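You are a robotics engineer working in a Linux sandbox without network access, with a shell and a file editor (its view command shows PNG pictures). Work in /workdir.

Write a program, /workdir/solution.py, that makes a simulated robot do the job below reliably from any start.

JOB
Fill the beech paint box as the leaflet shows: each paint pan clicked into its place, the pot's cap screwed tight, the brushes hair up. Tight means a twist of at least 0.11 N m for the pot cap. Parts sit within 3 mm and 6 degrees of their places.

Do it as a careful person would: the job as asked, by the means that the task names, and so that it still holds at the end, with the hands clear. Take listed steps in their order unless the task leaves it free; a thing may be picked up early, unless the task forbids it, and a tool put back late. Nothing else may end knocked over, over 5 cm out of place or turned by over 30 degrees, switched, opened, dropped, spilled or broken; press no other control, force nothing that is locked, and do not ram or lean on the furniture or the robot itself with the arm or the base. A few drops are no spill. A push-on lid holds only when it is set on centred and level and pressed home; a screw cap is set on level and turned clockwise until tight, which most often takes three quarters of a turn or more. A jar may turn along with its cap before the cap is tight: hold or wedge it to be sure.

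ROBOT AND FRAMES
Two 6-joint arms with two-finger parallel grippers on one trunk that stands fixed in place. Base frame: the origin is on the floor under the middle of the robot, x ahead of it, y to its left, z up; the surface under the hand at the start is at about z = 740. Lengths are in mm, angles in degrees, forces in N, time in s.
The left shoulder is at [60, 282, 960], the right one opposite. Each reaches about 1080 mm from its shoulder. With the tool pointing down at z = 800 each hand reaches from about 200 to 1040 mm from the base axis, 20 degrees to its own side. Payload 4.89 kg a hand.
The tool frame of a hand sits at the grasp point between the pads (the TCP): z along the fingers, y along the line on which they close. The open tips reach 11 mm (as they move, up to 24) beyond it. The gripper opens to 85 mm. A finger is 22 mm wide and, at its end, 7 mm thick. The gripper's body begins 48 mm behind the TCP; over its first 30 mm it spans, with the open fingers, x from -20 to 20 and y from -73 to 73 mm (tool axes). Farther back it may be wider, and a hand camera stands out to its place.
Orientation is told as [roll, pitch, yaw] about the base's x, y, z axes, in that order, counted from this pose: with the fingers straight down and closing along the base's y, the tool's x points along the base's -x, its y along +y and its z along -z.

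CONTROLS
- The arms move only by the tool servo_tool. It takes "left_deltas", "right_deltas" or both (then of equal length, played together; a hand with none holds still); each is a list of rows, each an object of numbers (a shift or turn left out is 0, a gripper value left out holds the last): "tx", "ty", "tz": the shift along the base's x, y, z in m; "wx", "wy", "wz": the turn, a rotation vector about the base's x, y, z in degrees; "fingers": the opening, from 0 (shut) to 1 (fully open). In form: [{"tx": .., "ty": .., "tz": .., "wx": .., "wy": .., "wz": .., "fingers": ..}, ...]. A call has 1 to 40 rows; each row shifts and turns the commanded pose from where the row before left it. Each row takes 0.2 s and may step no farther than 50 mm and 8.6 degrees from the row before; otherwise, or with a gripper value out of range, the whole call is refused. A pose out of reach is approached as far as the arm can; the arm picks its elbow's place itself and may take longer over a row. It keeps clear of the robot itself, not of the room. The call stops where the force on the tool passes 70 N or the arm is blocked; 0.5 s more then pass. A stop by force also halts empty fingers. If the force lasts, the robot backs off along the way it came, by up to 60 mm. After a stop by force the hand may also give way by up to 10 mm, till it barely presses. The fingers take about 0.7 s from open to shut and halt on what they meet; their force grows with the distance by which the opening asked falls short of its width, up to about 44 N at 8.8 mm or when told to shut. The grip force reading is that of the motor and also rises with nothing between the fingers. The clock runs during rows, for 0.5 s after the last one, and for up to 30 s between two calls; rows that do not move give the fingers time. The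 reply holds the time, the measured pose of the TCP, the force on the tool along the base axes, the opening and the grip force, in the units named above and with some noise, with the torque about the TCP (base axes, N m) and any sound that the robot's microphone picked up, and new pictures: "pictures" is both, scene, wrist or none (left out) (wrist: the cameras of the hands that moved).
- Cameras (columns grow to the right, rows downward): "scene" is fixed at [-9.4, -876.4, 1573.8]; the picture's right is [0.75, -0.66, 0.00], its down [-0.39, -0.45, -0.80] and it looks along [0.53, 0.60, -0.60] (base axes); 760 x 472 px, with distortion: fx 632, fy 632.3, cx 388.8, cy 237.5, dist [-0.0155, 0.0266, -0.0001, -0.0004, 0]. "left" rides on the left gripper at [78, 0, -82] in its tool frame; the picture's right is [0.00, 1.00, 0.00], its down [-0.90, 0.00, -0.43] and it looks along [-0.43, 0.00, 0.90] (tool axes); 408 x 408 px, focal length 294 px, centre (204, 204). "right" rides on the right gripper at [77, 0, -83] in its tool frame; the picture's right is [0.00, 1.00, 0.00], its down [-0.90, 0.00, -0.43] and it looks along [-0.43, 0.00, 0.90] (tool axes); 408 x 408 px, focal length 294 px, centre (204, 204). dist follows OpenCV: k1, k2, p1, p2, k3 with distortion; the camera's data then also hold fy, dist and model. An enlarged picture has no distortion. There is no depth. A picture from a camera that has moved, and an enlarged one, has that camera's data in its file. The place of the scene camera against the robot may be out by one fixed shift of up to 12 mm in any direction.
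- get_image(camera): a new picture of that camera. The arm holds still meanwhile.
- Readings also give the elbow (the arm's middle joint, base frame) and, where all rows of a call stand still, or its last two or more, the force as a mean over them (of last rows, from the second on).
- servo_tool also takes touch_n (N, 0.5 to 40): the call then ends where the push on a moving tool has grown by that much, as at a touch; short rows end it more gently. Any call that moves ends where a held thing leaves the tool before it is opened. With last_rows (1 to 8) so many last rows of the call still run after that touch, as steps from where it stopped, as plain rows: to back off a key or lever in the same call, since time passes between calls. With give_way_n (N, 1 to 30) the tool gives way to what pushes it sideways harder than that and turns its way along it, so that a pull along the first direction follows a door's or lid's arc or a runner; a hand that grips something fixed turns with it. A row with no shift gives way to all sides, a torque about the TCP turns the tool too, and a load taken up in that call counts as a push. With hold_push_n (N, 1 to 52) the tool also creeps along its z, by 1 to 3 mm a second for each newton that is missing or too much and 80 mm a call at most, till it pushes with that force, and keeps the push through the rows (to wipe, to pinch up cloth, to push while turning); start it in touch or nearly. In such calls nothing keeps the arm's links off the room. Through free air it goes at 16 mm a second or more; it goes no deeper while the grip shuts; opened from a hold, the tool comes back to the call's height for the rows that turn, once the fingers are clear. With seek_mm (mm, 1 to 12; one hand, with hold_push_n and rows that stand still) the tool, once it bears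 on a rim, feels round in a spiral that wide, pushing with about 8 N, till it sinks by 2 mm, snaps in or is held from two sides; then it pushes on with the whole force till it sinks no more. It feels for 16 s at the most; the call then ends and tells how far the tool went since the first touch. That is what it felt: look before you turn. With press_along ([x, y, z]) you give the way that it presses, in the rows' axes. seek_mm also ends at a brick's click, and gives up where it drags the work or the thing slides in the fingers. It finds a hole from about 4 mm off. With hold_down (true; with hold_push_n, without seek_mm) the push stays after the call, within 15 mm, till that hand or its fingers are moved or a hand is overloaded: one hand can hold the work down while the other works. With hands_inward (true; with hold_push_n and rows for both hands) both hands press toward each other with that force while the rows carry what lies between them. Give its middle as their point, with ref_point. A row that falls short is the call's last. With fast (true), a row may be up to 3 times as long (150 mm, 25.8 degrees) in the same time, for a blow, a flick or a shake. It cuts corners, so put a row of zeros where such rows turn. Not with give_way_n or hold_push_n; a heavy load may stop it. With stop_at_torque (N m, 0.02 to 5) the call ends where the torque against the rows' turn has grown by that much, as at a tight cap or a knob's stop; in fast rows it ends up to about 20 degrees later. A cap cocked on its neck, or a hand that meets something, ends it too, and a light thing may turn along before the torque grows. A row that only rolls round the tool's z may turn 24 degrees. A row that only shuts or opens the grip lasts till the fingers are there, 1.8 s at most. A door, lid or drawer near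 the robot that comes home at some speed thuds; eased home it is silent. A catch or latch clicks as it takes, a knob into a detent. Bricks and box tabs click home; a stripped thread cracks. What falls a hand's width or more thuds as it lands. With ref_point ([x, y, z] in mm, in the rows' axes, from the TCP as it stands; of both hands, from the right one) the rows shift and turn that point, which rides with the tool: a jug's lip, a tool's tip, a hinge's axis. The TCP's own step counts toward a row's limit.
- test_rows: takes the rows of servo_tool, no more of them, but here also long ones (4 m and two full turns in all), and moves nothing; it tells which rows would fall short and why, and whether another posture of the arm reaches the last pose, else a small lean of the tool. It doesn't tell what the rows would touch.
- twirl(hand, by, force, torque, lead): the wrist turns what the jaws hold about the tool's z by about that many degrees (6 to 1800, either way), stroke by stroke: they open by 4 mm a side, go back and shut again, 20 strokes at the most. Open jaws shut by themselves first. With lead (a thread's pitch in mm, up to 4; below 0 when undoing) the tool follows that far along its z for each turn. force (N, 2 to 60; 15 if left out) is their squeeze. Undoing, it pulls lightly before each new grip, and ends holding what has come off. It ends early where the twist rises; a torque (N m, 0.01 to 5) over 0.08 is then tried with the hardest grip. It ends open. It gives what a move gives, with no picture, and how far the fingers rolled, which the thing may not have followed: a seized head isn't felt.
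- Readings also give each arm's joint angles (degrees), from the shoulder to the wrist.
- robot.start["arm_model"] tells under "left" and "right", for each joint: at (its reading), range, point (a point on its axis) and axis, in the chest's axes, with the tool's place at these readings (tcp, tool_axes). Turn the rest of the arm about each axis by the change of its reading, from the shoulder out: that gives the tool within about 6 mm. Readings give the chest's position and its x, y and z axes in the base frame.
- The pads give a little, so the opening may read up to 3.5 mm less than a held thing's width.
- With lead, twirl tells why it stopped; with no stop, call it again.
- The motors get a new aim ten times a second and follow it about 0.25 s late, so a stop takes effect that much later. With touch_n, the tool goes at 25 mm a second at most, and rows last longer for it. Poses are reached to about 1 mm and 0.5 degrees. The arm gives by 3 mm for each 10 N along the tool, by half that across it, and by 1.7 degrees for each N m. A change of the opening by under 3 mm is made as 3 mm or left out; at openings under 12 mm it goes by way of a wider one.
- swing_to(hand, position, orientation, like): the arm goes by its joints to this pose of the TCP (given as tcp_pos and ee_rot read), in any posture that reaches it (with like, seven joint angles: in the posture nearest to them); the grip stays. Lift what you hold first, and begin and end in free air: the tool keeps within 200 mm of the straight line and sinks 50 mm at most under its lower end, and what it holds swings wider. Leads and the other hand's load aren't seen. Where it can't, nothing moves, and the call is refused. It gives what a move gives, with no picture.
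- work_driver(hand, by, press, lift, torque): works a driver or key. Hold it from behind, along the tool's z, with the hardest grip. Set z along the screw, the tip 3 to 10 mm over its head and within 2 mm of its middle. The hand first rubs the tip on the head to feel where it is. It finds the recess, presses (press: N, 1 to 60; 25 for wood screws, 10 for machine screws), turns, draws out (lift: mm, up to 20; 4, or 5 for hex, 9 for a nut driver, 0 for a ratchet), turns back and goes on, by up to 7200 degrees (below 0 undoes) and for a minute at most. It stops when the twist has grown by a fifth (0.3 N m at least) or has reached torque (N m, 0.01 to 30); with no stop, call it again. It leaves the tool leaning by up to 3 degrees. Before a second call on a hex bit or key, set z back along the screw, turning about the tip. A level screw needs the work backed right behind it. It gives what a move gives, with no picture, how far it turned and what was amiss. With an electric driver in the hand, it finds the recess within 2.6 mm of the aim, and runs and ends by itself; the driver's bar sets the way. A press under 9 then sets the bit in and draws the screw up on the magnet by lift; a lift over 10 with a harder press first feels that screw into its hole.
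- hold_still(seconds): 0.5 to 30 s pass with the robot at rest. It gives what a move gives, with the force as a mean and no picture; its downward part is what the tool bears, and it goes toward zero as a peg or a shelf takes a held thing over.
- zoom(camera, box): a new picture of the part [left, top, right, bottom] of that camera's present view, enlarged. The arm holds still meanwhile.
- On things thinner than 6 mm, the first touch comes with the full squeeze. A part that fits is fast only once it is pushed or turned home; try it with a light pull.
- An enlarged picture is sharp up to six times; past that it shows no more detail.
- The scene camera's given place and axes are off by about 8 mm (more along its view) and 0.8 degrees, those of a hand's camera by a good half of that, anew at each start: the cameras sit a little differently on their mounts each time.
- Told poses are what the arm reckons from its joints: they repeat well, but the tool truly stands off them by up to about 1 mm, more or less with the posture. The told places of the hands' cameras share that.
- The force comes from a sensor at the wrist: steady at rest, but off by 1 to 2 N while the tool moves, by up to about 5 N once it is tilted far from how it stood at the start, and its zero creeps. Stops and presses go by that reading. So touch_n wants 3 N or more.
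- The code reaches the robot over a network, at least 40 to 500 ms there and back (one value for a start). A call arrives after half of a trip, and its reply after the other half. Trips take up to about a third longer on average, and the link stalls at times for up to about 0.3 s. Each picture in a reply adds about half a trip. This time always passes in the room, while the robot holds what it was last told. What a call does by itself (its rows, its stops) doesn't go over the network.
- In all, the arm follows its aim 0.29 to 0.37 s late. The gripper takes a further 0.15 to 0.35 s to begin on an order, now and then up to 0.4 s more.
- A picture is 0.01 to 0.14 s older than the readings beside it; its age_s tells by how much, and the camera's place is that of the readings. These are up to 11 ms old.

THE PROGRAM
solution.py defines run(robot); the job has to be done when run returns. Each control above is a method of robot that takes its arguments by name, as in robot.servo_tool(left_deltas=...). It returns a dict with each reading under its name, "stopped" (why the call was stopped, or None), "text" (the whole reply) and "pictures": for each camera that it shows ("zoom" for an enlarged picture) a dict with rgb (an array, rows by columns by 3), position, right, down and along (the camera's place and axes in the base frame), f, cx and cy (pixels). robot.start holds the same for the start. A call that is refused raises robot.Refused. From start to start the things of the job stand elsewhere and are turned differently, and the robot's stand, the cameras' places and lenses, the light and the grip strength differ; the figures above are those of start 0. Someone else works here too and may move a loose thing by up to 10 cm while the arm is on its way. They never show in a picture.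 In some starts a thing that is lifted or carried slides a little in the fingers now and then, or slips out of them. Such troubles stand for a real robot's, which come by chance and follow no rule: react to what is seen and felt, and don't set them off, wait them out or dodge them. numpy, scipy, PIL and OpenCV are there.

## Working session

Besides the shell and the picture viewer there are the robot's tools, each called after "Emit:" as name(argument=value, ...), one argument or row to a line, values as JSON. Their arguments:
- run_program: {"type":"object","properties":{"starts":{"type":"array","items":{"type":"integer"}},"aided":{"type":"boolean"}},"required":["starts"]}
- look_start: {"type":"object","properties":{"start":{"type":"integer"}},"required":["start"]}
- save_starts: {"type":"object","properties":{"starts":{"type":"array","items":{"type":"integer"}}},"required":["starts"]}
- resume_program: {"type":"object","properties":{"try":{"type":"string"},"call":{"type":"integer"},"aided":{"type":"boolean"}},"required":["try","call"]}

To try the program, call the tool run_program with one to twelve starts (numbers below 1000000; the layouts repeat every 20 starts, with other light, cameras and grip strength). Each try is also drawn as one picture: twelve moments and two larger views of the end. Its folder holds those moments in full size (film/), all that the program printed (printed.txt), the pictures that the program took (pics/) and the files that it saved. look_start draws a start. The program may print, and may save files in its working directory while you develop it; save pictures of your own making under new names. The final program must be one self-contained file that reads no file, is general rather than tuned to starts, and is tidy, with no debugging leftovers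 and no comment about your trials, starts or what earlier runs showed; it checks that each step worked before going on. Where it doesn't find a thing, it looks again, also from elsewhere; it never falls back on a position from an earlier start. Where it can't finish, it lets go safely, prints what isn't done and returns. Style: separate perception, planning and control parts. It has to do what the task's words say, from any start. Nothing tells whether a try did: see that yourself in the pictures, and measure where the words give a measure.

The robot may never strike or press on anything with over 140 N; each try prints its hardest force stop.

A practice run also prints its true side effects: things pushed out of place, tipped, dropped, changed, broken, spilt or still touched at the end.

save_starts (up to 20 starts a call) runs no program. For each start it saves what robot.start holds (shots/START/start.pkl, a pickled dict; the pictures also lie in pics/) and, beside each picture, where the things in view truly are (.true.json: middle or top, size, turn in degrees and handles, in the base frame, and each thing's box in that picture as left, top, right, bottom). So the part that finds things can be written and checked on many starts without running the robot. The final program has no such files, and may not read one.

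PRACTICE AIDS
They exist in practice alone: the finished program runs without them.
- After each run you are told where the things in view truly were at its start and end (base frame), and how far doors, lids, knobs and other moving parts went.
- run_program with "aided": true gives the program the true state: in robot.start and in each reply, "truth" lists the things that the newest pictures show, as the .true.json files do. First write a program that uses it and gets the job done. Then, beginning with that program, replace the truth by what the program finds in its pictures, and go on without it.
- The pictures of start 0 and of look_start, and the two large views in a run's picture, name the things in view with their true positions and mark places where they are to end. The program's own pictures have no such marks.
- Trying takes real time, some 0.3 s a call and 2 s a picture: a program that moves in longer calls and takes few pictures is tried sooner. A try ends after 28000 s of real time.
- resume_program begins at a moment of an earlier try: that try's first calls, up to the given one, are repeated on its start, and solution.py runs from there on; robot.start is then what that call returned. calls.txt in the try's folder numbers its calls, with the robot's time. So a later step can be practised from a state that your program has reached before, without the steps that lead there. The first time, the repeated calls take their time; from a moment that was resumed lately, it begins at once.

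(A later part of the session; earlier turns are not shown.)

View /workdir/viz/m.png

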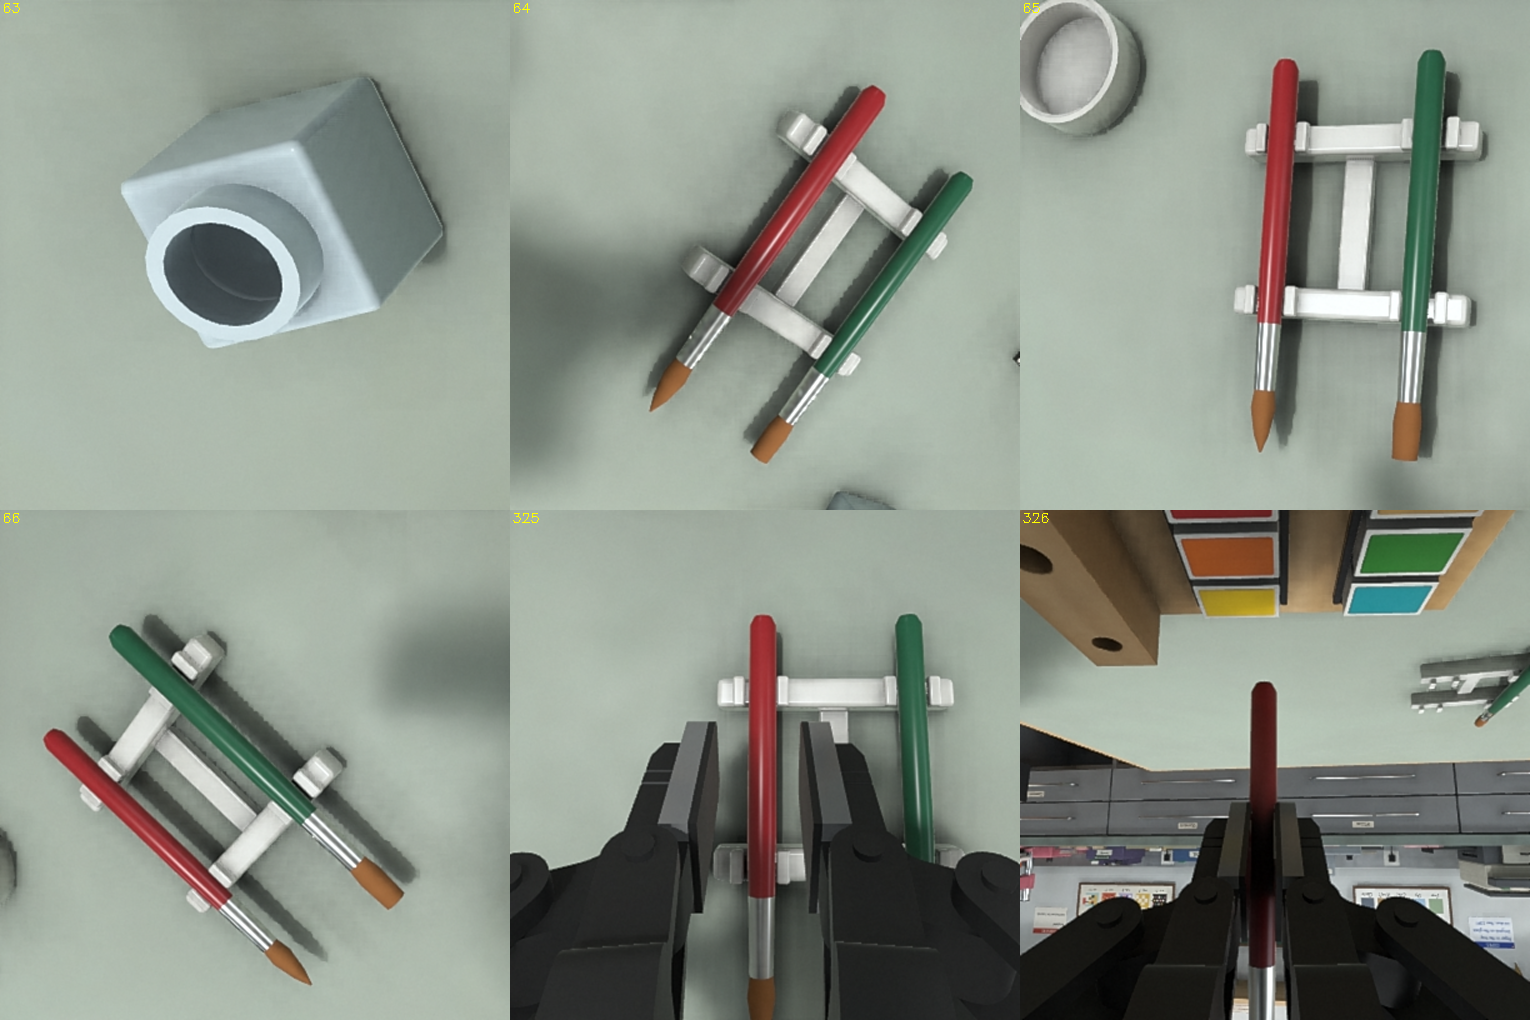

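```bash
cd /workdir; ls -la dev; wc -l dev/p*.py; cat dev/build.sh; cat dev/p0_geometry.py
```

```text
total 268
drwxr-xr-x 2 agent agent  4096 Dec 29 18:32 .
drwxr-xr-x 9 agent agent  4096 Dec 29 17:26 ..
-rw-r--r-- 1 agent agent  3778 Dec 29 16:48 base.py
-rw-r--r-- 1 agent agent  1125 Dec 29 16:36 boxfit.pkl
-rwxr-xr-x 1 agent agent   202 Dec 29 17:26 build.sh
-rw-r--r-- 1 agent agent 22359 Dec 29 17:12 cols.pkl
-rw-r--r-- 1 agent agent  1504 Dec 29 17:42 debug.py
-rw-r--r-- 1 agent agent  1367 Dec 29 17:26 exp1.py
-rw-r--r-- 1 agent agent  1449 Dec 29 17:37 exp2.py
-rw-r--r-- 1 agent agent   911 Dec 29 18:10 exp3.py
-rw-r--r-- 1 agent agent  1274 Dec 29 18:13 exp4.py
-rw-r--r-- 1 agent agent   310 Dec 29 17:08 eye0.pkl
-rw-r--r-- 1 agent agent  4522 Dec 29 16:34 fitbox.py
-rw-r--r-- 1 agent agent  3164 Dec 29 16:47 kin.py
-rw-r--r-- 1 agent agent  1913 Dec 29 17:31 lib.py
-rw-r--r-- 1 agent agent   518 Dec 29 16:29 mont.py
-rw-r--r-- 1 agent agent  1043 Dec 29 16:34 ortho.py
-rw-r--r-- 1 agent agent  7265 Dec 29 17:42 p0_geometry.py
-rw-r--r-- 1 agent agent  5148 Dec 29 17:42 p1_shapes.py
-rw-r--r-- 1 agent agent 12344 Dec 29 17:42 p2_perception.py
-rw-r--r-- 1 agent agent  9833 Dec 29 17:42 p3_scene.py
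-rw-r--r-- 1 agent agent 21271 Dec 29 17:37 p4_planning.py
-rw-r--r-- 1 agent agent 12452 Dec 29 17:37 p5_control.py
-rw-r--r-- 1 agent agent 10107 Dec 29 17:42 p6_job.py
-rw-r--r-- 1 agent agent   876 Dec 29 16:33 show.py
-rw-r--r-- 1 agent agent  1288 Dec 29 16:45 t1.py
-rw-r--r-- 1 agent agent   460 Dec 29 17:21 t10.py
-rw-r--r-- 1 agent agent  2292 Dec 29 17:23 t11.py
-rw-r--r-- 1 agent agent   454 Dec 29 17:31 t12.py
-rw-r--r-- 1 agent agent   414 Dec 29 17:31 t13.py
-rw-r--r-- 1 agent agent  1725 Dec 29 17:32 t14.py
-rw-r--r-- 1 agent agent  1613 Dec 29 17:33 t15.py
-rw-r--r-- 1 agent agent  1386 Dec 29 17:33 t16.py
-rw-r--r-- 1 agent agent   425 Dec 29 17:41 t17.py
-rw-r--r-- 1 agent agent   651 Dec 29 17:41 t18.py
-rw-r--r-- 1 agent agent   308 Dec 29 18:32 t19.py
-rw-r--r-- 1 agent agent   767 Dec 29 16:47 t2.py
-rw-r--r-- 1 agent agent  1087 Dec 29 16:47 t3.py
-rw-r--r-- 1 agent agent   956 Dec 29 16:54 t4.py
-rw-r--r-- 1 agent agent  1047 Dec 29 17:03 t5.py
-rw-r--r-- 1 agent agent   554 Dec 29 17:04 t6.py
-rw-r--r-- 1 agent agent   838 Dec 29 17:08 t7.py
-rw-r--r-- 1 agent agent   839 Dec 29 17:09 t8.py
-rw-r--r-- 1 agent agent  1990 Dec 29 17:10 t9.py
  203 dev/p0_geometry.py
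  105 dev/p1_shapes.py
  267 dev/p2_perception.py
  207 dev/p3_scene.py
  454 dev/p4_planning.py
  277 dev/p5_control.py
  207 dev/p6_job.py
 1720 total
#!/bin/bash
# build.sh [extra files...]: concatenates the parts (and extras) into solution.py
cd /workdir; cat dev/p[0-9]_*.py "$@" > solution.py; python3 -m py_compile solution.py && wc -l solution.py
"""Fill the beech paint box as its leaflet shows.

The file has four parts: geometry (frames, solids, the known shapes of the things),
perception (pictures to poses), planning (poses to safe arm motions) and control
(the robot calls, and the job itself).  Lengths are in mm and angles in degrees.
"""
from dataclasses import dataclass, field, replace
from functools import cached_property, lru_cache
from itertools import product

import cv2
import numpy as np
from numpy.lib.stride_tricks import sliding_window_view
from scipy.optimize import least_squares, linear_sum_assignment
from scipy.spatial import ConvexHull
from scipy.spatial.transform import Rotation, Slerp

# ======================================================================================
# Geometry
# ======================================================================================

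X, Y, Z = np.eye(3)
FINGERS_DOWN = np.diag([-1.0, 1.0, -1.0])


def rot(vector):
    """The rotation matrix of a rotation vector in degrees."""
    return cv2.Rodrigues(np.radians(np.asarray(vector, float)))[0]


def rotvec(matrix):
    """The rotation vector, in degrees, of a rotation matrix or a pose."""
    return Rotation.from_matrix(matrix[:3, :3]).as_rotvec(degrees=True)


def frame(position=(0, 0, 0), rotation=np.eye(3)):
    pose = np.eye(4)
    pose[:3, :3], pose[:3, 3] = rotation, position
    return pose


def level(position, yaw=0.0):
    return frame(position, rot(Z * yaw))


def turned(vector):
    return frame(rotation=rot(vector))


def shifted(pose, by):
    """The pose moved along the base's axes."""
    return frame(by) @ pose


def swivelled(pose, pivot, turn):
    """The pose turned about a point, by a rotation vector along the base's axes."""
    return frame(pivot, rot(turn)) @ shifted(pose, -pivot)


def inverse(pose):
    return frame(-pose[:3, :3].T @ pose[:3, 3], pose[:3, :3].T)


def apply(pose, points):
    return np.asarray(points, float) @ pose[:3, :3].T + pose[:3, 3]


def norm(vectors):
    return np.linalg.norm(vectors, axis=-1)


def unit(vectors):
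    return vectors / (norm(vectors)[..., None] + 1e-12)


def yaw_of(pose):
    return np.degrees(np.arctan2(pose[1, 0], pose[0, 0]))


def angle_between(a, b):
    return np.degrees(np.arccos(np.clip(unit(a) @ unit(b), -1, 1)))


def apart(a, b):
    """The level distance between two poses."""
    return norm(a[:2, 3] - b[:2, 3])


def block(x, y, z):
    """The corners of a block with these spans."""
    return np.array(list(product(x, y, z)), float)


def rectangle(x, y, z):
    return block(x, y, [z])[[0, 2, 3, 1]]


def circle(radius, z, centre=(0, 0), count=40):
    angles = np.linspace(0, 2 * np.pi, count, endpoint=False)
    return np.c_[radius * np.cos(angles), radius * np.sin(angles), 0 * angles] + [*centre, z]


def lathe(*profile, count=40):
    """The corners of a round solid, from (radius, z) pairs."""
    return np.vstack([circle(radius, z, count=count) for radius, z in profile])


class Solid:
    """A convex solid, with the edges that a camera can see on it.

    Its outline always counts as an edge; its sharp edges count if it has creases.
    Marks are closed lines on its top or bottom, like the rim of a pocket.
    """

    def __init__(self, corners, marks=(), creases=False, rounding=0.0, step=2.0):
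        self.corners = np.asarray(corners, float)
        self.marks, self.creases, self.rounding, self.step = marks, creases, rounding, step
        self.planes = np.unique(ConvexHull(self.corners).equations.round(4), axis=0)
        self.centre = (self.corners.min(0) + self.corners.max(0)) / 2
        self.radius = norm(self.corners - self.centre).max()

    def distance(self, points):
        """How far the points lie outside at least; below zero they are inside."""
        return (points @ self.planes[:, :3].T + self.planes[:, 3]).max(-1)

    def hides(self, eye, points, margin):
        """Which points the solid, grown by the margin, hides from the eye."""
        hidden = np.zeros(len(points), bool)
        rays = points - eye
        near = norm(np.cross(unit(rays), self.centre - eye)) < self.radius + 2 * abs(margin)
        rate = rays[near] @ self.planes[:, :3].T + 1e-9
        reach = (margin - self.planes[:, :3] @ eye - self.planes[:, 3]) / rate
        enters = np.where(rate < 0, reach, 0).max(1)
        leaves = np.where(rate > 0, reach, 1).min(1)
        hidden[near] = enters < np.minimum(leaves, 1)
        return hidden

    @cached_property
    def edges(self):
        """Rows of point, direction, the two faces' normals, length and whether it is sharp."""
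        corners = self.corners
        if self.rounding:
            ball = unit(block(*[range(-2, 3)] * 3))
            inner = corners - self.rounding * np.sign(corners - self.centre)
            corners = (inner[:, None] + self.rounding * ball).reshape(-1, 3)
        hull, lines = ConvexHull(corners), []
        normals = hull.equations[:, :3]
        for face, neighbours in enumerate(hull.neighbors):
            for opposite, other in enumerate(neighbours):
                cosine = normals[face] @ normals[other]
                if other > face and cosine < 0.9999:
                    a, b = corners[np.delete(hull.simplices[face], opposite)]
                    lines.append((a, b, normals[face], normals[other],
                                  self.creases and cosine < 0.5))
        for mark in self.marks:
            normal = Z * np.sign(mark[0, 2] - self.centre[2])
            lines += [(a, b, normal, normal, True) for a, b in zip(mark, np.roll(mark, 1, 0))]
        rows = []
        for a, b, first, second, sharp in lines:
            count = int(np.ceil(norm(b - a) / self.step))
            rows += [[*(a + (b - a) * (i + 0.5) / count), *unit(b - a), *first, *second,
                      norm(b - a) / count, sharp] for i in range(count)]
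        return np.array(rows)


@dataclass(eq=False)
class Shape:
    """Solids in a frame whose origin lies under the middle of the upright thing."""
    kind: str
    solids: list
    period: float = 360     # it looks the same when turned by this about its z; 0 if round
    face: np.ndarray = None  # points that show its colour
    grasp: np.ndarray = None  # where it is taken, if not by its middle

    @cached_property
    def corners(self):
        return np.vstack([solid.corners for solid in self.solids])

    @cached_property
    def centre(self):
        return (self.corners.min(0) + self.corners.max(0)) / 2

    @cached_property
    def size(self):
        return np.ptp(self.corners, axis=0)

    @cached_property
    def radius(self):
        return norm(self.corners - self.centre).max()

    @property
    def slender(self):
        return bool(self.size[2] > 5 * self.size[0])

    def bottom(self, up):
        """How far its lowest point lies along this direction of its own frame."""
        return (self.corners @ up).min()

    def resting(self, up, position, yaw):
        """Its pose on a level surface, with this direction of its own frame up."""
        tip_over = np.cross(up, Z) if abs(up[2]) < 0.5 else X
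        pose = level(position, yaw) @ turned(tip_over * angle_between(up, Z))
        return pose @ frame(-self.centre + up * (self.centre @ up - self.bottom(up)))
```

```bash
cd /workdir; cat dev/p1_shapes.py
```

```text
def both(half):
    return -half, half


def patch(x, y, z):
    return block(np.linspace(*x, 7), np.linspace(*y, 7), [z])


def brush_shape(kind, tip):
    handle = Solid(lathe((2.8, 0), (4.35, 3), (4.5, 55), (4.0, 88.5), count=24))
    ferrule = Solid(lathe((3.8, 88.5), (3.4, 111), count=16))
    hair = Solid(lathe((3.4, 111), (4.2, 116), *tip, count=12))
    face = lathe(*[(1.0, z) for z in range(10, 85, 4)], count=3)
    return Shape(kind, [handle, ferrule, hair], 0, face, Z * 52)


def easel(front, half_width):
    foot = block((front, 520), both(half_width), [0])
    return Solid(np.vstack([foot, block((front + 135, 520), both(half_width), [265])]), step=20)


BOARD_TOP = 20.0
BOX = Shape("paint box", [
    Solid(block(both(125), both(76.5), (0, BOARD_TOP)), creases=True, step=3, marks=[
        rectangle((-25.94, 17.74), (48.75, 68.32), BOARD_TOP),
        rectangle((64.23, 101.76), (15.81, 53.24), BOARD_TOP),
        circle(24.88, BOARD_TOP, (83.02, -35.57))]),
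    Solid(block((-114.0, 25.25), (-7.83, 28.89), (BOARD_TOP, 24))),
    Solid(block((-114.0, 25.25), (-62.87, -26.23), (BOARD_TOP, 24))),
    Solid(block((-120.93, -42.32), (46.71, 72.34), (BOARD_TOP, 46)), creases=True, marks=[
        circle(5.24, 46, (x, 59.64), 24) for x in (-103.16, -60.16)])])
PAN = Shape("pan", [Solid(block(both(9.4), both(14.95), (0.1, 9.9)), creases=True, step=1.2, marks=[
    rectangle(both(7.95), both(13.5), 10)])], 180, patch(both(5), both(10), 10))
ERASER = Shape("eraser", [Solid(block(both(21), both(9), (0, 16)), rounding=2)],
               180, patch(both(17), both(6), 16))
DISH = Shape("dish", [Solid(lathe((24, 0), (24, 17), count=60), creases=True, marks=[
    circle(21, 17, count=60)])], 0, circle(22.5, 17))
POT = Shape("pot", [Solid(block(both(18), both(18), (0, 35)), rounding=2),
                    Solid(lathe((13.5, 35), (13.5, 44)), creases=True, marks=[circle(10.4, 44)])],
            90, circle(12, 44), Z * 22)
CAP = Shape("cap", [Solid(lathe((17.1, 0), (17.15, 14)), creases=True)],
            0, patch(both(9), both(9), 14))
RED_BRUSH = brush_shape("red brush", [(2.7, 125), (0.4, 131)])
GREEN_BRUSH = brush_shape("green brush", [(3.9, 128.3)])
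LEAFLET = Shape("leaflet", [easel(0, 212), easel(225, 330)])
BRUSH_REST = Shape("brush rest", [Solid(block((x - 5.5, x + 5.5), both(22), (0, 20)))
                                  for x in (25, 80)])
BRUSH_HEIGHT = 16.0
TUMBLES = {"pan": (-Z, X, Y), "eraser": (Y,), "dish": (-Z,), "pot": (X,), "cap": (-Z,)}
TRUNK = Shape("trunk", [Solid(lathe((130, 0), (130, 1500), count=12))])


def tip_reach(gap):
    """How far the finger tips reach beyond the TCP."""
    return np.interp(gap, [0, 8, 17, 30, 38.4, 47.2, 59.2, 85],
                     [23.9, 24.2, 24.1, 23.6, 22.6, 21.5, 19.2, 10.8])


@lru_cache(None)
def hand_shape(gap):
    """What a hand's camera sees of it, in the tool frame; the finger tips come first."""
    inner, tip = gap / 2, tip_reach(gap)
    finger = [(11, (inner, inner + 7.5), (tip - 37.5, tip)),
              (7, (inner, inner + 13.5), (tip - 40, tip - 6.5)),
              (14, (inner, inner + 32), (tip - 58, tip - 40)),
              (18, (min(inner, 10), max(inner + 33, 65)), (-92, tip - 50))]
    blocks = [block(both(x), side * np.array(y), z) for x, y, z in finger for side in (1, -1)]
    palm = block(both(20), both(42), (-95, -47))
    return Shape("hand", [Solid(corners) for corners in blocks + [palm]])


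WRIST = [block((-54, -30), both(16), (-123, -79)), block((45, 101), both(16), (-123, -79))]


@dataclass(eq=False)
class Thing:
    name: str
    shape: Shape
    tint: tuple         # greenness, warmth and brightness against the table
    home: np.ndarray    # its pose in the box's frame
    depth: float        # how far it goes down from where it first meets its seat
    pose: np.ndarray = None
    done: bool = False


def things_in_order():
    """The leaflet's parts in the order of its steps."""
    paints = {"yellow": (0.47, 1.42, -0.22), "orange": (-0.04, 1.34, -0.38),
              "red": (-0.64, 1.09, -0.62), "pink": (-0.52, 0.33, -0.02),
              "purple": (-0.60, -0.32, -0.47), "blue": (-0.31, -0.99, -0.55),
              "teal": (0.35, -0.97, -0.38), "green": (0.53, 0.0, -0.64),
              "beige": (0.05, 0.63, -0.07), "brown": (-0.16, 0.61, -0.71),
              "grey": (-0.07, -0.11, -0.20), "black": (-0.07, -0.03, -0.95)}
    slots = [(-44.38 + 22.8 * (k - 2.5), y, 21) for y in (10.53, -44.55) for k in range(6)]
    pans = [Thing(name + " pan", PAN, tint, frame(slot), 3)
            for (name, tint), slot in zip(paints.items(), slots)]
    return pans + [
        Thing("eraser", ERASER, (-0.29, 0.38, -0.03), frame((-4.1, 58.53, 15)), 5),
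        Thing("dish", DISH, (-0.05, 0.01, 0.21), frame((83.02, -35.57, 15)), 5),
        Thing("pot", POT, (-0.04, -0.11, 0.24), frame((83.0, 34.52, 8)), 12),
        Thing("cap", CAP, (-0.04, -0.68, -0.21), frame((83.0, 34.52, 44)), 8),
        Thing("red brush", RED_BRUSH, (-0.55, 0.9, -0.65), frame((-103.16, 59.64, 20)), 26),
        Thing("green brush", GREEN_BRUSH, (0.35, -0.35, -0.7), frame((-60.16, 59.64, 20)), 26)]
```

```bash
cd /workdir; cat dev/p2_perception.py
```

```text
# ======================================================================================
# Perception
# ======================================================================================

def camera_pose(data):
    axes = np.array([data["right"], data["down"], data["along"]]).T
    return frame(data["position"], Rotation.from_matrix(axes).as_matrix())


@dataclass
class Eye:
    """A hand camera: its told place on the tool, and how it truly differs from that."""
    mount: np.ndarray
    error: np.ndarray = field(default_factory=frame)
    scale: float = 1.0
    doubt: float = 8.0


class Picture:
    def __init__(self, data, eye, gap):
        self.rgb = np.asarray(data["rgb"], np.float32)
        self.eye, self.gap, self.told = eye, gap, camera_pose(data)
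        self.told_focus, self.centre = data["f"], np.array([data["cx"], data["cy"]]) - 0.5
        self.tool = self.told @ inverse(eye.mount)
        self.size = np.array(self.rgb.shape[1::-1])
        self.blurs = {}
        self.screens = []   # what else of the robot may stand in this view

    @property
    def pose(self):
        return self.told @ self.eye.error

    @property
    def focus(self):
        return self.told_focus * self.eye.scale

    @property
    def hand(self):
        """The hand in view; what lies between its fingers is left free."""
        return hand_shape(round(self.gap + 4.5)), self.tool, self.eye.doubt

    def project(self, points):
        local = apply(inverse(self.pose), points)
        return local[..., :2] / np.maximum(local[..., 2:], 1) * self.focus + self.centre

    def rays(self, pixels):
        across = (np.asarray(pixels, float) - self.centre) / self.focus
        return np.concatenate([across, np.ones_like(across[..., :1])], -1) @ self.pose[:3, :3].T

    def ground(self, pixels, height):
        """The points at this height that the pixels show."""
        rays, eye = self.rays(pixels), self.pose[:3, 3]
        return eye + rays * (height - eye[2]) / np.minimum(rays[..., 2:], -1e-3)

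    def density(self, point):
        """Pixels for each mm at this point."""
        return self.focus / apply(inverse(self.pose), point)[..., 2]

    def contains(self, pixels, border=0):
        return ((pixels >= border) & (pixels <= self.size - 1 - border)).all(-1)

    def blurred(self, sigma):
        octave = round(2 * np.log2(max(sigma, 0.7)))
        if octave not in self.blurs:
            self.blurs[octave] = cv2.GaussianBlur(self.rgb, (0, 0), 2 ** (octave / 2))
        return self.blurs[octave]

    def covered(self, bodies):
        """The mask of the pixels that these (shape, pose, margin) may cover."""
        mask = np.zeros(self.rgb.shape[:2], np.uint8)
        for shape, pose, margin in bodies:
            for solid in shape.solids:
                grown = solid.corners + margin * np.sign(solid.corners - solid.centre)
                points = apply(pose, grown)
                if apply(inverse(self.pose), points)[:, 2].max() > 40:
                    outline = cv2.convexHull(self.project(points).round().astype(np.int32))
                    cv2.fillConvexPoly(mask, outline, 1)
        return mask > 0


def sample(image, pixels):
    pixels = np.asarray(pixels, np.float32)
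    return cv2.remap(image, pixels[..., 0], pixels[..., 1], cv2.INTER_LINEAR,
                     borderMode=cv2.BORDER_REPLICATE)


# ---- Fitting a known shape to the edges in pictures ------------------------------------

def hidden(camera, points, bodies):
    """Which points the bodies, each (shape, pose, margin), hide from a camera at that place."""
    result = np.zeros(len(points), bool)
    for shape, pose, margin in bodies:
        back = inverse(pose)
        eye, local = apply(back, camera), apply(back, points)
        if norm(np.cross(unit(local - eye), shape.centre - eye)).min(initial=1e9) \
                < shape.radius + 2 * margin:
            for solid in shape.solids:
                result |= solid.hides(eye, local, margin)
    return result


def visible_edges(picture, shape, pose, bodies=()):
    """The shape's edge points in view: in its own frame, with their pixels, normals, lengths."""
    eye, parts = apply(inverse(pose), picture.pose[:3, 3]), []
    for solid in shape.solids:
        edges = solid.edges
        rays = eye - edges[:, :3]
        first, second = ((rays * edges[:, k:k + 3]).sum(1) > 0 for k in (6, 9))
        edges = edges[(first != second) | (first & (edges[:, 13] > 0))]
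        for other in shape.solids:
            if other is not solid:
                edges = edges[~other.hides(eye, edges[:, :3], -0.1)]
        parts.append(edges)
    edges = np.vstack(parts)
    edges = edges[picture.contains(picture.project(apply(pose, edges[:, :3])), 4)]
    edges = edges[~hidden(picture.pose[:3, 3], apply(pose, edges[:, :3]), bodies)]
    points = apply(pose, edges[:, :3])
    pixels = picture.project(points)
    along = picture.project(points + 0.1 * edges[:, 3:6] @ pose[:3, :3].T) - pixels
    lengths = edges[:, 12] * norm(along) / (0.1 * picture.density(points))
    return edges[:, :3], pixels, unit(along)[:, ::-1] * [1, -1], lengths


@dataclass
class Matches:
    """Edge points of a shape, and the lines in a picture on which they were found."""
    picture: Picture
    points: np.ndarray
    pixels: np.ndarray
    normals: np.ndarray
    weights: np.ndarray
    length: float

    def misses(self, pose):
        """How far, in mm, the points lie from their lines."""
        points = apply(pose, self.points)
        offsets = ((self.picture.project(points) - self.pixels) * self.normals).sum(1)
        return offsets / self.picture.density(points)

    def slopes(self, pose, pivot):
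        """How the misses change with a shift and with a turn about the pivot."""
        camera, points = self.picture.pose, apply(pose, self.points)
        local = apply(inverse(camera), points)
        depth = -(local[:, :2] * self.normals).sum(1) / local[:, 2]
        shift = np.c_[self.normals, depth] @ camera[:3, :3].T
        return np.c_[shift, np.radians(np.cross(points - pivot, shift))]


def match_edges(picture, shape, pose, radius, bodies):
    """Looks across each edge, up to the radius, for the clearest step in colour."""
    points, pixels, normals, lengths = visible_edges(picture, shape, pose, bodies)
    if len(points) == 0:
        return Matches(picture, points, pixels, normals, lengths, 0.0)
    reach = max(2.5, radius * np.median(picture.density(apply(pose, points))))
    count = int(np.clip(reach / 0.6, 5, 12))
    spacing = reach / count
    offsets = np.arange(-count - 1, count + 2) * spacing
    line = pixels[:, None] + normals[:, None] * offsets[:, None]
    beside = (normals[:, ::-1] * [1, -1])[:, None] * max(1.2, spacing)
    image = picture.blurred(0.8 * spacing)
    profile = sum(sample(image, line + k * beside) for k in (-1, 0, 1)) / 3
    steps = norm(profile[:, 2:] - profile[:, :-2])
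    peaks = (steps[:, 1:-1] >= steps[:, :-2]) & (steps[:, 1:-1] > steps[:, 2:])
    nearness = np.exp(-(offsets[2:-2] / reach) ** 2)
    best = (np.sqrt(steps[:, 1:-1]) * peaks * nearness).argmax(1)
    rows = np.arange(len(points))
    before, peak, after = (steps[rows, best + k] for k in range(3))
    found = offsets[best + 2] + spacing * np.clip(
        0.5 * (after - before) / np.maximum(2 * peak - before - after, 1e-6), -1, 1)
    contrast = peak / (profile[rows, best + 2].mean(1) + 25)
    weights = lengths * peaks[rows, best] * np.clip((contrast - 0.02) / 0.05, 0, 1)
    return Matches(picture, points, pixels + normals * found[:, None], normals, weights,
                   lengths.sum())


@dataclass
class Fit:
    pose: np.ndarray
    support: float      # the share of the edges in view that the pictures bear out
    length: float       # of the edges in view
    matches: list


def fit(pictures, shape, pose, radii, spread, bodies=(), prior=None, axes=np.eye(3)):
    """Fits a pose to the pictures' edges.

    The spread tells how far it may lie from the prior: three shifts and three turns,
    along the given axes.
    """
    prior = pose if prior is None else prior
    stiffness = np.kron(np.eye(2), axes.T) / np.array(spread)[:, None]
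    matches = []
    for radius in radii:
        matches = [match_edges(picture, shape, pose, radius, [picture.hand, *picture.screens, *bodies])
                   for picture in pictures]
        weights = np.concatenate([each.weights for each in matches])
        for tolerance in (0.6 * radius, 0.3 * radius, 0.2 * radius):
            pivot = apply(pose, shape.centre)
            misses = np.concatenate([each.misses(pose) for each in matches])
            slopes = np.vstack([each.slopes(pose, pivot) for each in matches])
            trust = weights / (1 + (misses / tolerance) ** 2) ** 2 / (0.7 * radius) ** 2
            drift = np.r_[pivot - apply(prior, shape.centre), rotvec(pose @ inverse(prior))]
            step = -np.linalg.solve(
                slopes.T @ (slopes * trust[:, None]) + stiffness.T @ stiffness,
                slopes.T @ (misses * trust) + stiffness.T @ stiffness @ drift)
            pose = shifted(swivelled(pose, pivot, step[3:]), step[:3])
    length = sum(each.length for each in matches)
    close = [each.weights @ (abs(each.misses(pose)) < 0.6 * radii[-1]) for each in matches]
    return Fit(pose, sum(close) / (length + 10), length, matches)


def search(picture, shape, poses, reach, cell, bodies=()):
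    """The pose whose edges fit best when shifted across the view by up to the reach."""
    density = picture.density(apply(poses[0], shape.centre))
    scale = min(1.0, 1 / (cell * density))
    small = cv2.resize(picture.blurred(0.6 / scale), None, fx=scale, fy=scale)
    image = np.log(small + 20)
    dx, dy = (cv2.Sobel(image, cv2.CV_32F, k, 1 - k, scale=0.25) for k in (1, 0))
    across = np.array([norm(dx * np.cos(a) + dy * np.sin(a)) for a in np.arange(12) * np.pi / 12])
    strength = np.maximum(across - 1.5 * np.roll(across, 6, 0), 0)
    span = int(np.ceil(reach * density * scale))
    strength = np.pad(strength / (strength + 0.12), [(0, 0)] + [(span + 1, span + 1)] * 2)
    windows = sliding_window_view(strength, (2 * span + 1, 2 * span + 1), (1, 2))
    best = (-1.0, poses[0])
    for pose in poses:
        _, pixels, normals, lengths = visible_edges(picture, shape, pose, bodies)
        columns, rows = ((pixels + 0.5) * scale + 0.5).round().astype(int).T
        bins = np.round(np.arctan2(normals[:, 1], normals[:, 0]) * 12 / np.pi).astype(int) % 12
        scores = np.tensordot(lengths, windows[bins, rows, columns], 1) / (lengths.sum() + 10)
        if scores.max() > best[0]:
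            shift = (np.array(np.unravel_index(scores.argmax(), scores.shape))[::-1] - span)
            depth = picture.density(apply(pose, shape.centre))
            best = scores.max(), shifted(pose, picture.pose[:3, :2] @ shift / scale / depth)
    return best


def agreed_matches(result):
    """The fit's matches, without those that it doesn't bear out."""
    return [replace(each, weights=each.weights * (abs(each.misses(result.pose)) < 0.3))
            for each in result.matches]


def calibrate(eye, views, box, height_doubt):
    """Finds the camera's true mounting and focus from views of the box, each a list of matches.

    The arm stands a little off its told pose in each view.  Returns the box's pose, and by
    how many times the usual amount the views disagree.
    """
    spread = np.r_[5, 5, 5, 1, 1, 1, 0.7, 30, 30, height_doubt, 0.15, 0.15, 10,
                   np.tile([0.5, 0.5, 0.5, 0.1, 0.1, 0.1], len(views))]

    def misses(values):
        eye.error, eye.scale = frame(values[:3], rot(values[3:6])), 1 + values[6] / 100
        result = [values / spread]
        for view, slack in zip(views, values[13:].reshape(-1, 6)):
            tool = view[0].picture.tool
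            pose = (tool @ frame(slack[:3], rot(slack[3:])) @ inverse(tool)
                    @ box @ frame(values[7:10], rot(values[10:13])))
            result += [each.misses(pose) * np.sqrt(each.weights) / 1.5 for each in view]
        return np.concatenate(result)

    values = least_squares(misses, np.zeros(len(spread))).x
    disagreement = abs(misses(values)[13:len(spread)]).max()
    eye.doubt = 1.5
    return box @ frame(values[7:10], rot(values[10:13])), disagreement
```

```bash
cd /workdir; cat dev/p3_scene.py
```

```text
# ---- Finding the things on the table -----------------------------------------------------

def tints(rgb):
    """Greenness, warmth and brightness; shadows change only the last."""
    red, green, blue = np.moveaxis(np.log(rgb + 6), -1, 0)
    return np.stack([green - (red + blue) / 2, red - blue, (red + green + blue) / 3], -1)


def against_table(picture):
    """The picture's tints, counted from those of the pale green table."""
    tint = tints(picture.blurred(1.2))
    table = np.array([0.07, 0.0, np.median(tint[..., 2])])
    for greenness, warmth in ((0.04, 0.35), (0.025, 0.2)):
        alike = (abs(tint[..., :2] - table[:2]) < [greenness, warmth]).all(-1)
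        alike &= tint[..., 2] > np.log(55)
        if alike.mean() > 0.03:
            table = np.median(tint[alike], axis=0)
    return tint - table


def bare_table(tint):
    return (abs(tint[..., 0]) < 0.03) & (abs(tint[..., 1]) < 0.2) & (tint[..., 2] > -1.2)


def bare_wood(tint):
    return (abs(tint[..., 0]) < 0.07) & (tint[..., 1] > 0.38) & (tint[..., 1] < 1.3)


def match_from_above(pictures, probes, yaws, table, cell=4.0):
    """The level pose at which most probes hit.

    A probe is a test on a picture's tints, points of one height that should pass it,
    and its weight.
    """
    xs, ys = np.arange(200, 1150, cell), np.arange(-750, 750, cell)
    views = [(picture, against_table(picture), ~picture.covered([picture.hand]))
             for picture in pictures]
    maps, pad = [], int(300 / cell)
    for test, points, _ in probes:
        grid = np.stack(np.broadcast_arrays(xs[:, None], ys, table + points[0, 2]), -1)
        votes, seen = 0, 1e-3
        for picture, tint, clear in views:
            pixels = picture.project(grid)
            valid = picture.contains(pixels) * sample(np.float32(clear), pixels)
            votes = votes + valid * (2 * sample(np.float32(test(tint)), pixels) - 1)
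            seen = seen + valid
        maps.append(np.pad(np.float32(votes / seen), pad))
    best = (-np.inf, None)
    for yaw in yaws:
        score = np.zeros((len(xs), len(ys)), np.float32)
        for votes, (_, points, weight) in zip(maps, probes):
            offsets = (points @ rot(Z * yaw).T / cell).round().astype(int) + pad
            score += sum(votes[i:i + len(xs), j:j + len(ys)] for i, j, _ in offsets) \
                * np.float32(weight / len(points))
        score = cv2.GaussianBlur(score, (0, 0), 1)
        if score.max() > best[0]:
            i, j = np.unravel_index(score.argmax(), score.shape)
            best = score.max(), level([xs[i], ys[j], table], yaw)
    return best


def find_box(pictures, table):
    along, across = np.linspace(-120, 120, 13), np.linspace(-71, 71, 7)
    rim = np.vstack([block(along, both(71), [BOARD_TOP]), block(both(120), across, [BOARD_TOP]),
                     block((45, 115), across, [BOARD_TOP])])
    around = np.vstack([block(along, both(90), [10]), block(both(138), across, [10])])
    trays = block(np.linspace(-108, 19, 7), (-57, -32, -2, 23), [24])
    probes = [(bare_wood, rim, 0.5), (bare_table, around, 0.25),
              (lambda tint: ~bare_wood(tint) & ~bare_table(tint), trays, 0.25)]
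    score, pose = match_from_above(pictures, probes, np.arange(0, 360, 5), table)
    return pose if score > 0.45 else None


def find_leaflet(pictures, table):
    width, probes = np.linspace(-195, 195, 14), []
    probes.append((bare_table, block((-6, -14), width, [0]), 0.25))
    probes.append((bare_table, block([4], width, [6]), -0.25))
    for rise in (20, 60, 100):
        probes.append((bare_table, block([rise * 0.51], (-204, -190, 190, 204), [rise]), -0.08))
        probes.append((bare_table, block([rise * 0.51], (-230, -216, 216, 230), [rise]), 0.08))
    score, pose = match_from_above(pictures, probes, np.arange(-40, 41, 1.5), table)
    return pose if score > 0.5 else None


def strange_spots(picture, table, box, bodies):
    """The middles and sizes of the patches that neither the table, the box nor the bodies explain."""
    tint = against_table(picture)
    plain = bare_table(tint)
    on_box = picture.covered([(BOX, box, 4)])
    wood = bare_wood(tint) & on_box
    if wood.any():
        tray = (tint[..., 2] < np.median(tint[wood, 2]) - 0.25) & (abs(tint[..., 1]) < 0.45)
        plain |= wood | (on_box & tray)
    strange = np.uint8(~plain & ~picture.covered([picture.hand, *bodies]))
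    strange = cv2.morphologyEx(strange, cv2.MORPH_OPEN, np.ones((3, 3)))
    strange = cv2.morphologyEx(strange, cv2.MORPH_CLOSE, np.ones((3, 3)))
    cut_off = cv2.dilate(np.uint8(picture.covered([picture.hand])), np.ones((5, 5)),
                         borderValue=1) > 0
    count, labels = cv2.connectedComponents(strange)
    spots = []
    for label in range(1, count):
        patch_ = labels == label
        points = picture.ground(np.argwhere(patch_)[:, ::-1], table + 10)
        middle, size = cv2.minEnclosingCircle(np.float32(points[:, :2]))
        if 9 < size < 100 and not (patch_ & cut_off).any():
            spots.append((np.array([*middle, table + 10]), 2 * size))
    return spots


def colour_of(picture, shape, pose):
    """The tint of the shape's face, against the table around it."""
    tint = against_table(picture)
    middle = apply(pose, shape.centre)
    around = np.vstack([circle(shape.radius + extra, 0) for extra in (8, 14)]) + middle
    ring = sample(tint, picture.project(around)[None])[0]
    ring = ring[bare_table(ring)]
    table = np.median(ring, axis=0) if len(ring) > 8 else np.zeros(3)
    face = sample(tint, picture.project(apply(pose, shape.face))[None])[0]
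    return np.median(face, axis=0) - table


def colour_gap(a, b):
    """How unlike two tints are; strong colours vary more from camera to camera."""
    a, b = np.asarray(a), np.asarray(b)
    strength = norm(b[:2])
    return norm((a - b) / [0.04 + 0.09 * strength, 0.09 + 0.1 * strength, 0.22])


@dataclass
class Sighting:
    shape: Shape
    pose: np.ndarray
    quality: float
    tint: np.ndarray    # None where its coloured face is turned away


def sighting(picture, shape, poses, reach, spread, bodies, cell=0.7):
    """Looks for the shape at these poses, give or take the reach."""
    score, pose = search(picture, shape, poses, reach, cell, [picture.hand, *bodies])
    middle = apply(pose, shape.centre)
    height = apply(poses[0], shape.centre)[2]
    pose = shifted(pose, picture.ground(picture.project(middle), height) - middle)
    result = fit([picture], shape, pose, cell * np.array([2, 1.4, 1]), spread, bodies)
    shows_face = shape is not PAN or result.pose[2, 2] > 0.7
    return Sighting(shape, result.pose, (score + result.support) / 2,
                    colour_of(picture, shape, result.pose) if shows_face else None)


def recognise(picture, spot, shapes, support, bodies, tumbled):
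    """What lies at the spot: the shape and pose that fit best, upright unless it may have tumbled."""
    found = []
    for shape in shapes:
        ups = [Z, *TUMBLES[shape.kind]] if tumbled else [Z]
        for up in ups:
            period = shape.period if abs(up[2]) else 360
            poses = [shape.resting(up, (0, 0, support), yaw) for yaw in range(0, period or 1, 6)]
            height = apply(poses[0], shape.centre)[2]
            place = picture.ground(picture.project(spot), height) * [1, 1, 0]
            spread = (8, 8, 4, 5, 5, 8) if tumbled else (8, 8, 1, 0.3, 0.3, 8)
            found.append(sighting(picture, shape, [shifted(pose, place) for pose in poses], 13,
                                  spread, bodies))
    return sorted(found, key=lambda each: -each.quality)


def has_hue(seen, tint):
    seen, tint = seen[..., :2], np.array(tint[:2])
    return (unit(seen) @ unit(tint) > 0.94) & (norm(seen) > 0.45 * norm(tint))


def long_patches(picture, tint, height, bodies):
    """The middles and yaws of the patches of this tint that are shaped like a brush's handle."""
    alike = has_hue(against_table(picture), tint) & ~picture.covered([picture.hand, *bodies])
    count, labels = cv2.connectedComponents(
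        cv2.morphologyEx(np.uint8(alike), cv2.MORPH_CLOSE, np.ones((3, 3))))
    for label in range(1, count):
        points = picture.ground(np.argwhere(labels == label)[:, ::-1], height)
        if len(points) > 40:
            _, spread, axes = np.linalg.svd(points - points.mean(0), full_matrices=False)
            if 55 < np.ptp(points @ axes[0]) < 125 and spread[0] > 4 * spread[1]:
                yield points.mean(0), np.degrees(np.arctan2(axes[0, 1], axes[0, 0]))


def recognise_brush(picture, brush, middle, yaw, bodies):
    """The brush along this line; its coloured handle tells which way it points."""
    found = []
    for way in (0, 180):
        poses = [level(middle, yaw + way + turn) @ turned(Y * 90) @ frame(-44 * Z)
                 for turn in range(-8, 9, 2)]
        seen = sighting(picture, brush.shape, poses, 16, (8, 8, 1, 1, 1, 5), bodies)
        along = np.arange(2, 126, 2)
        pixels = picture.project(apply(seen.pose, np.outer(along, Z)))
        painted = has_hue(sample(against_table(picture), pixels[None])[0], brush.tint)
        found.append((seen.quality + (painted == (along < 88)).mean(), seen))
    return max(found, key=lambda each: each[0])[1]


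def assign(sightings, things):
    """Pairs things with the sightings that have their shape and colour."""
    costs = np.full((len(things), len(sightings)), 99.0)
    for (i, thing), (j, seen) in product(enumerate(things), enumerate(sightings)):
        if seen.shape is thing.shape:
            costs[i, j] = 3.0 if seen.tint is None else colour_gap(seen.tint, thing.tint)
            costs[i, j] += 0 if thing.pose is None else 0.5
    return [(things[i], sightings[j])
            for i, j in zip(*linear_sum_assignment(np.minimum(costs, 4))) if costs[i, j] < 4]
```

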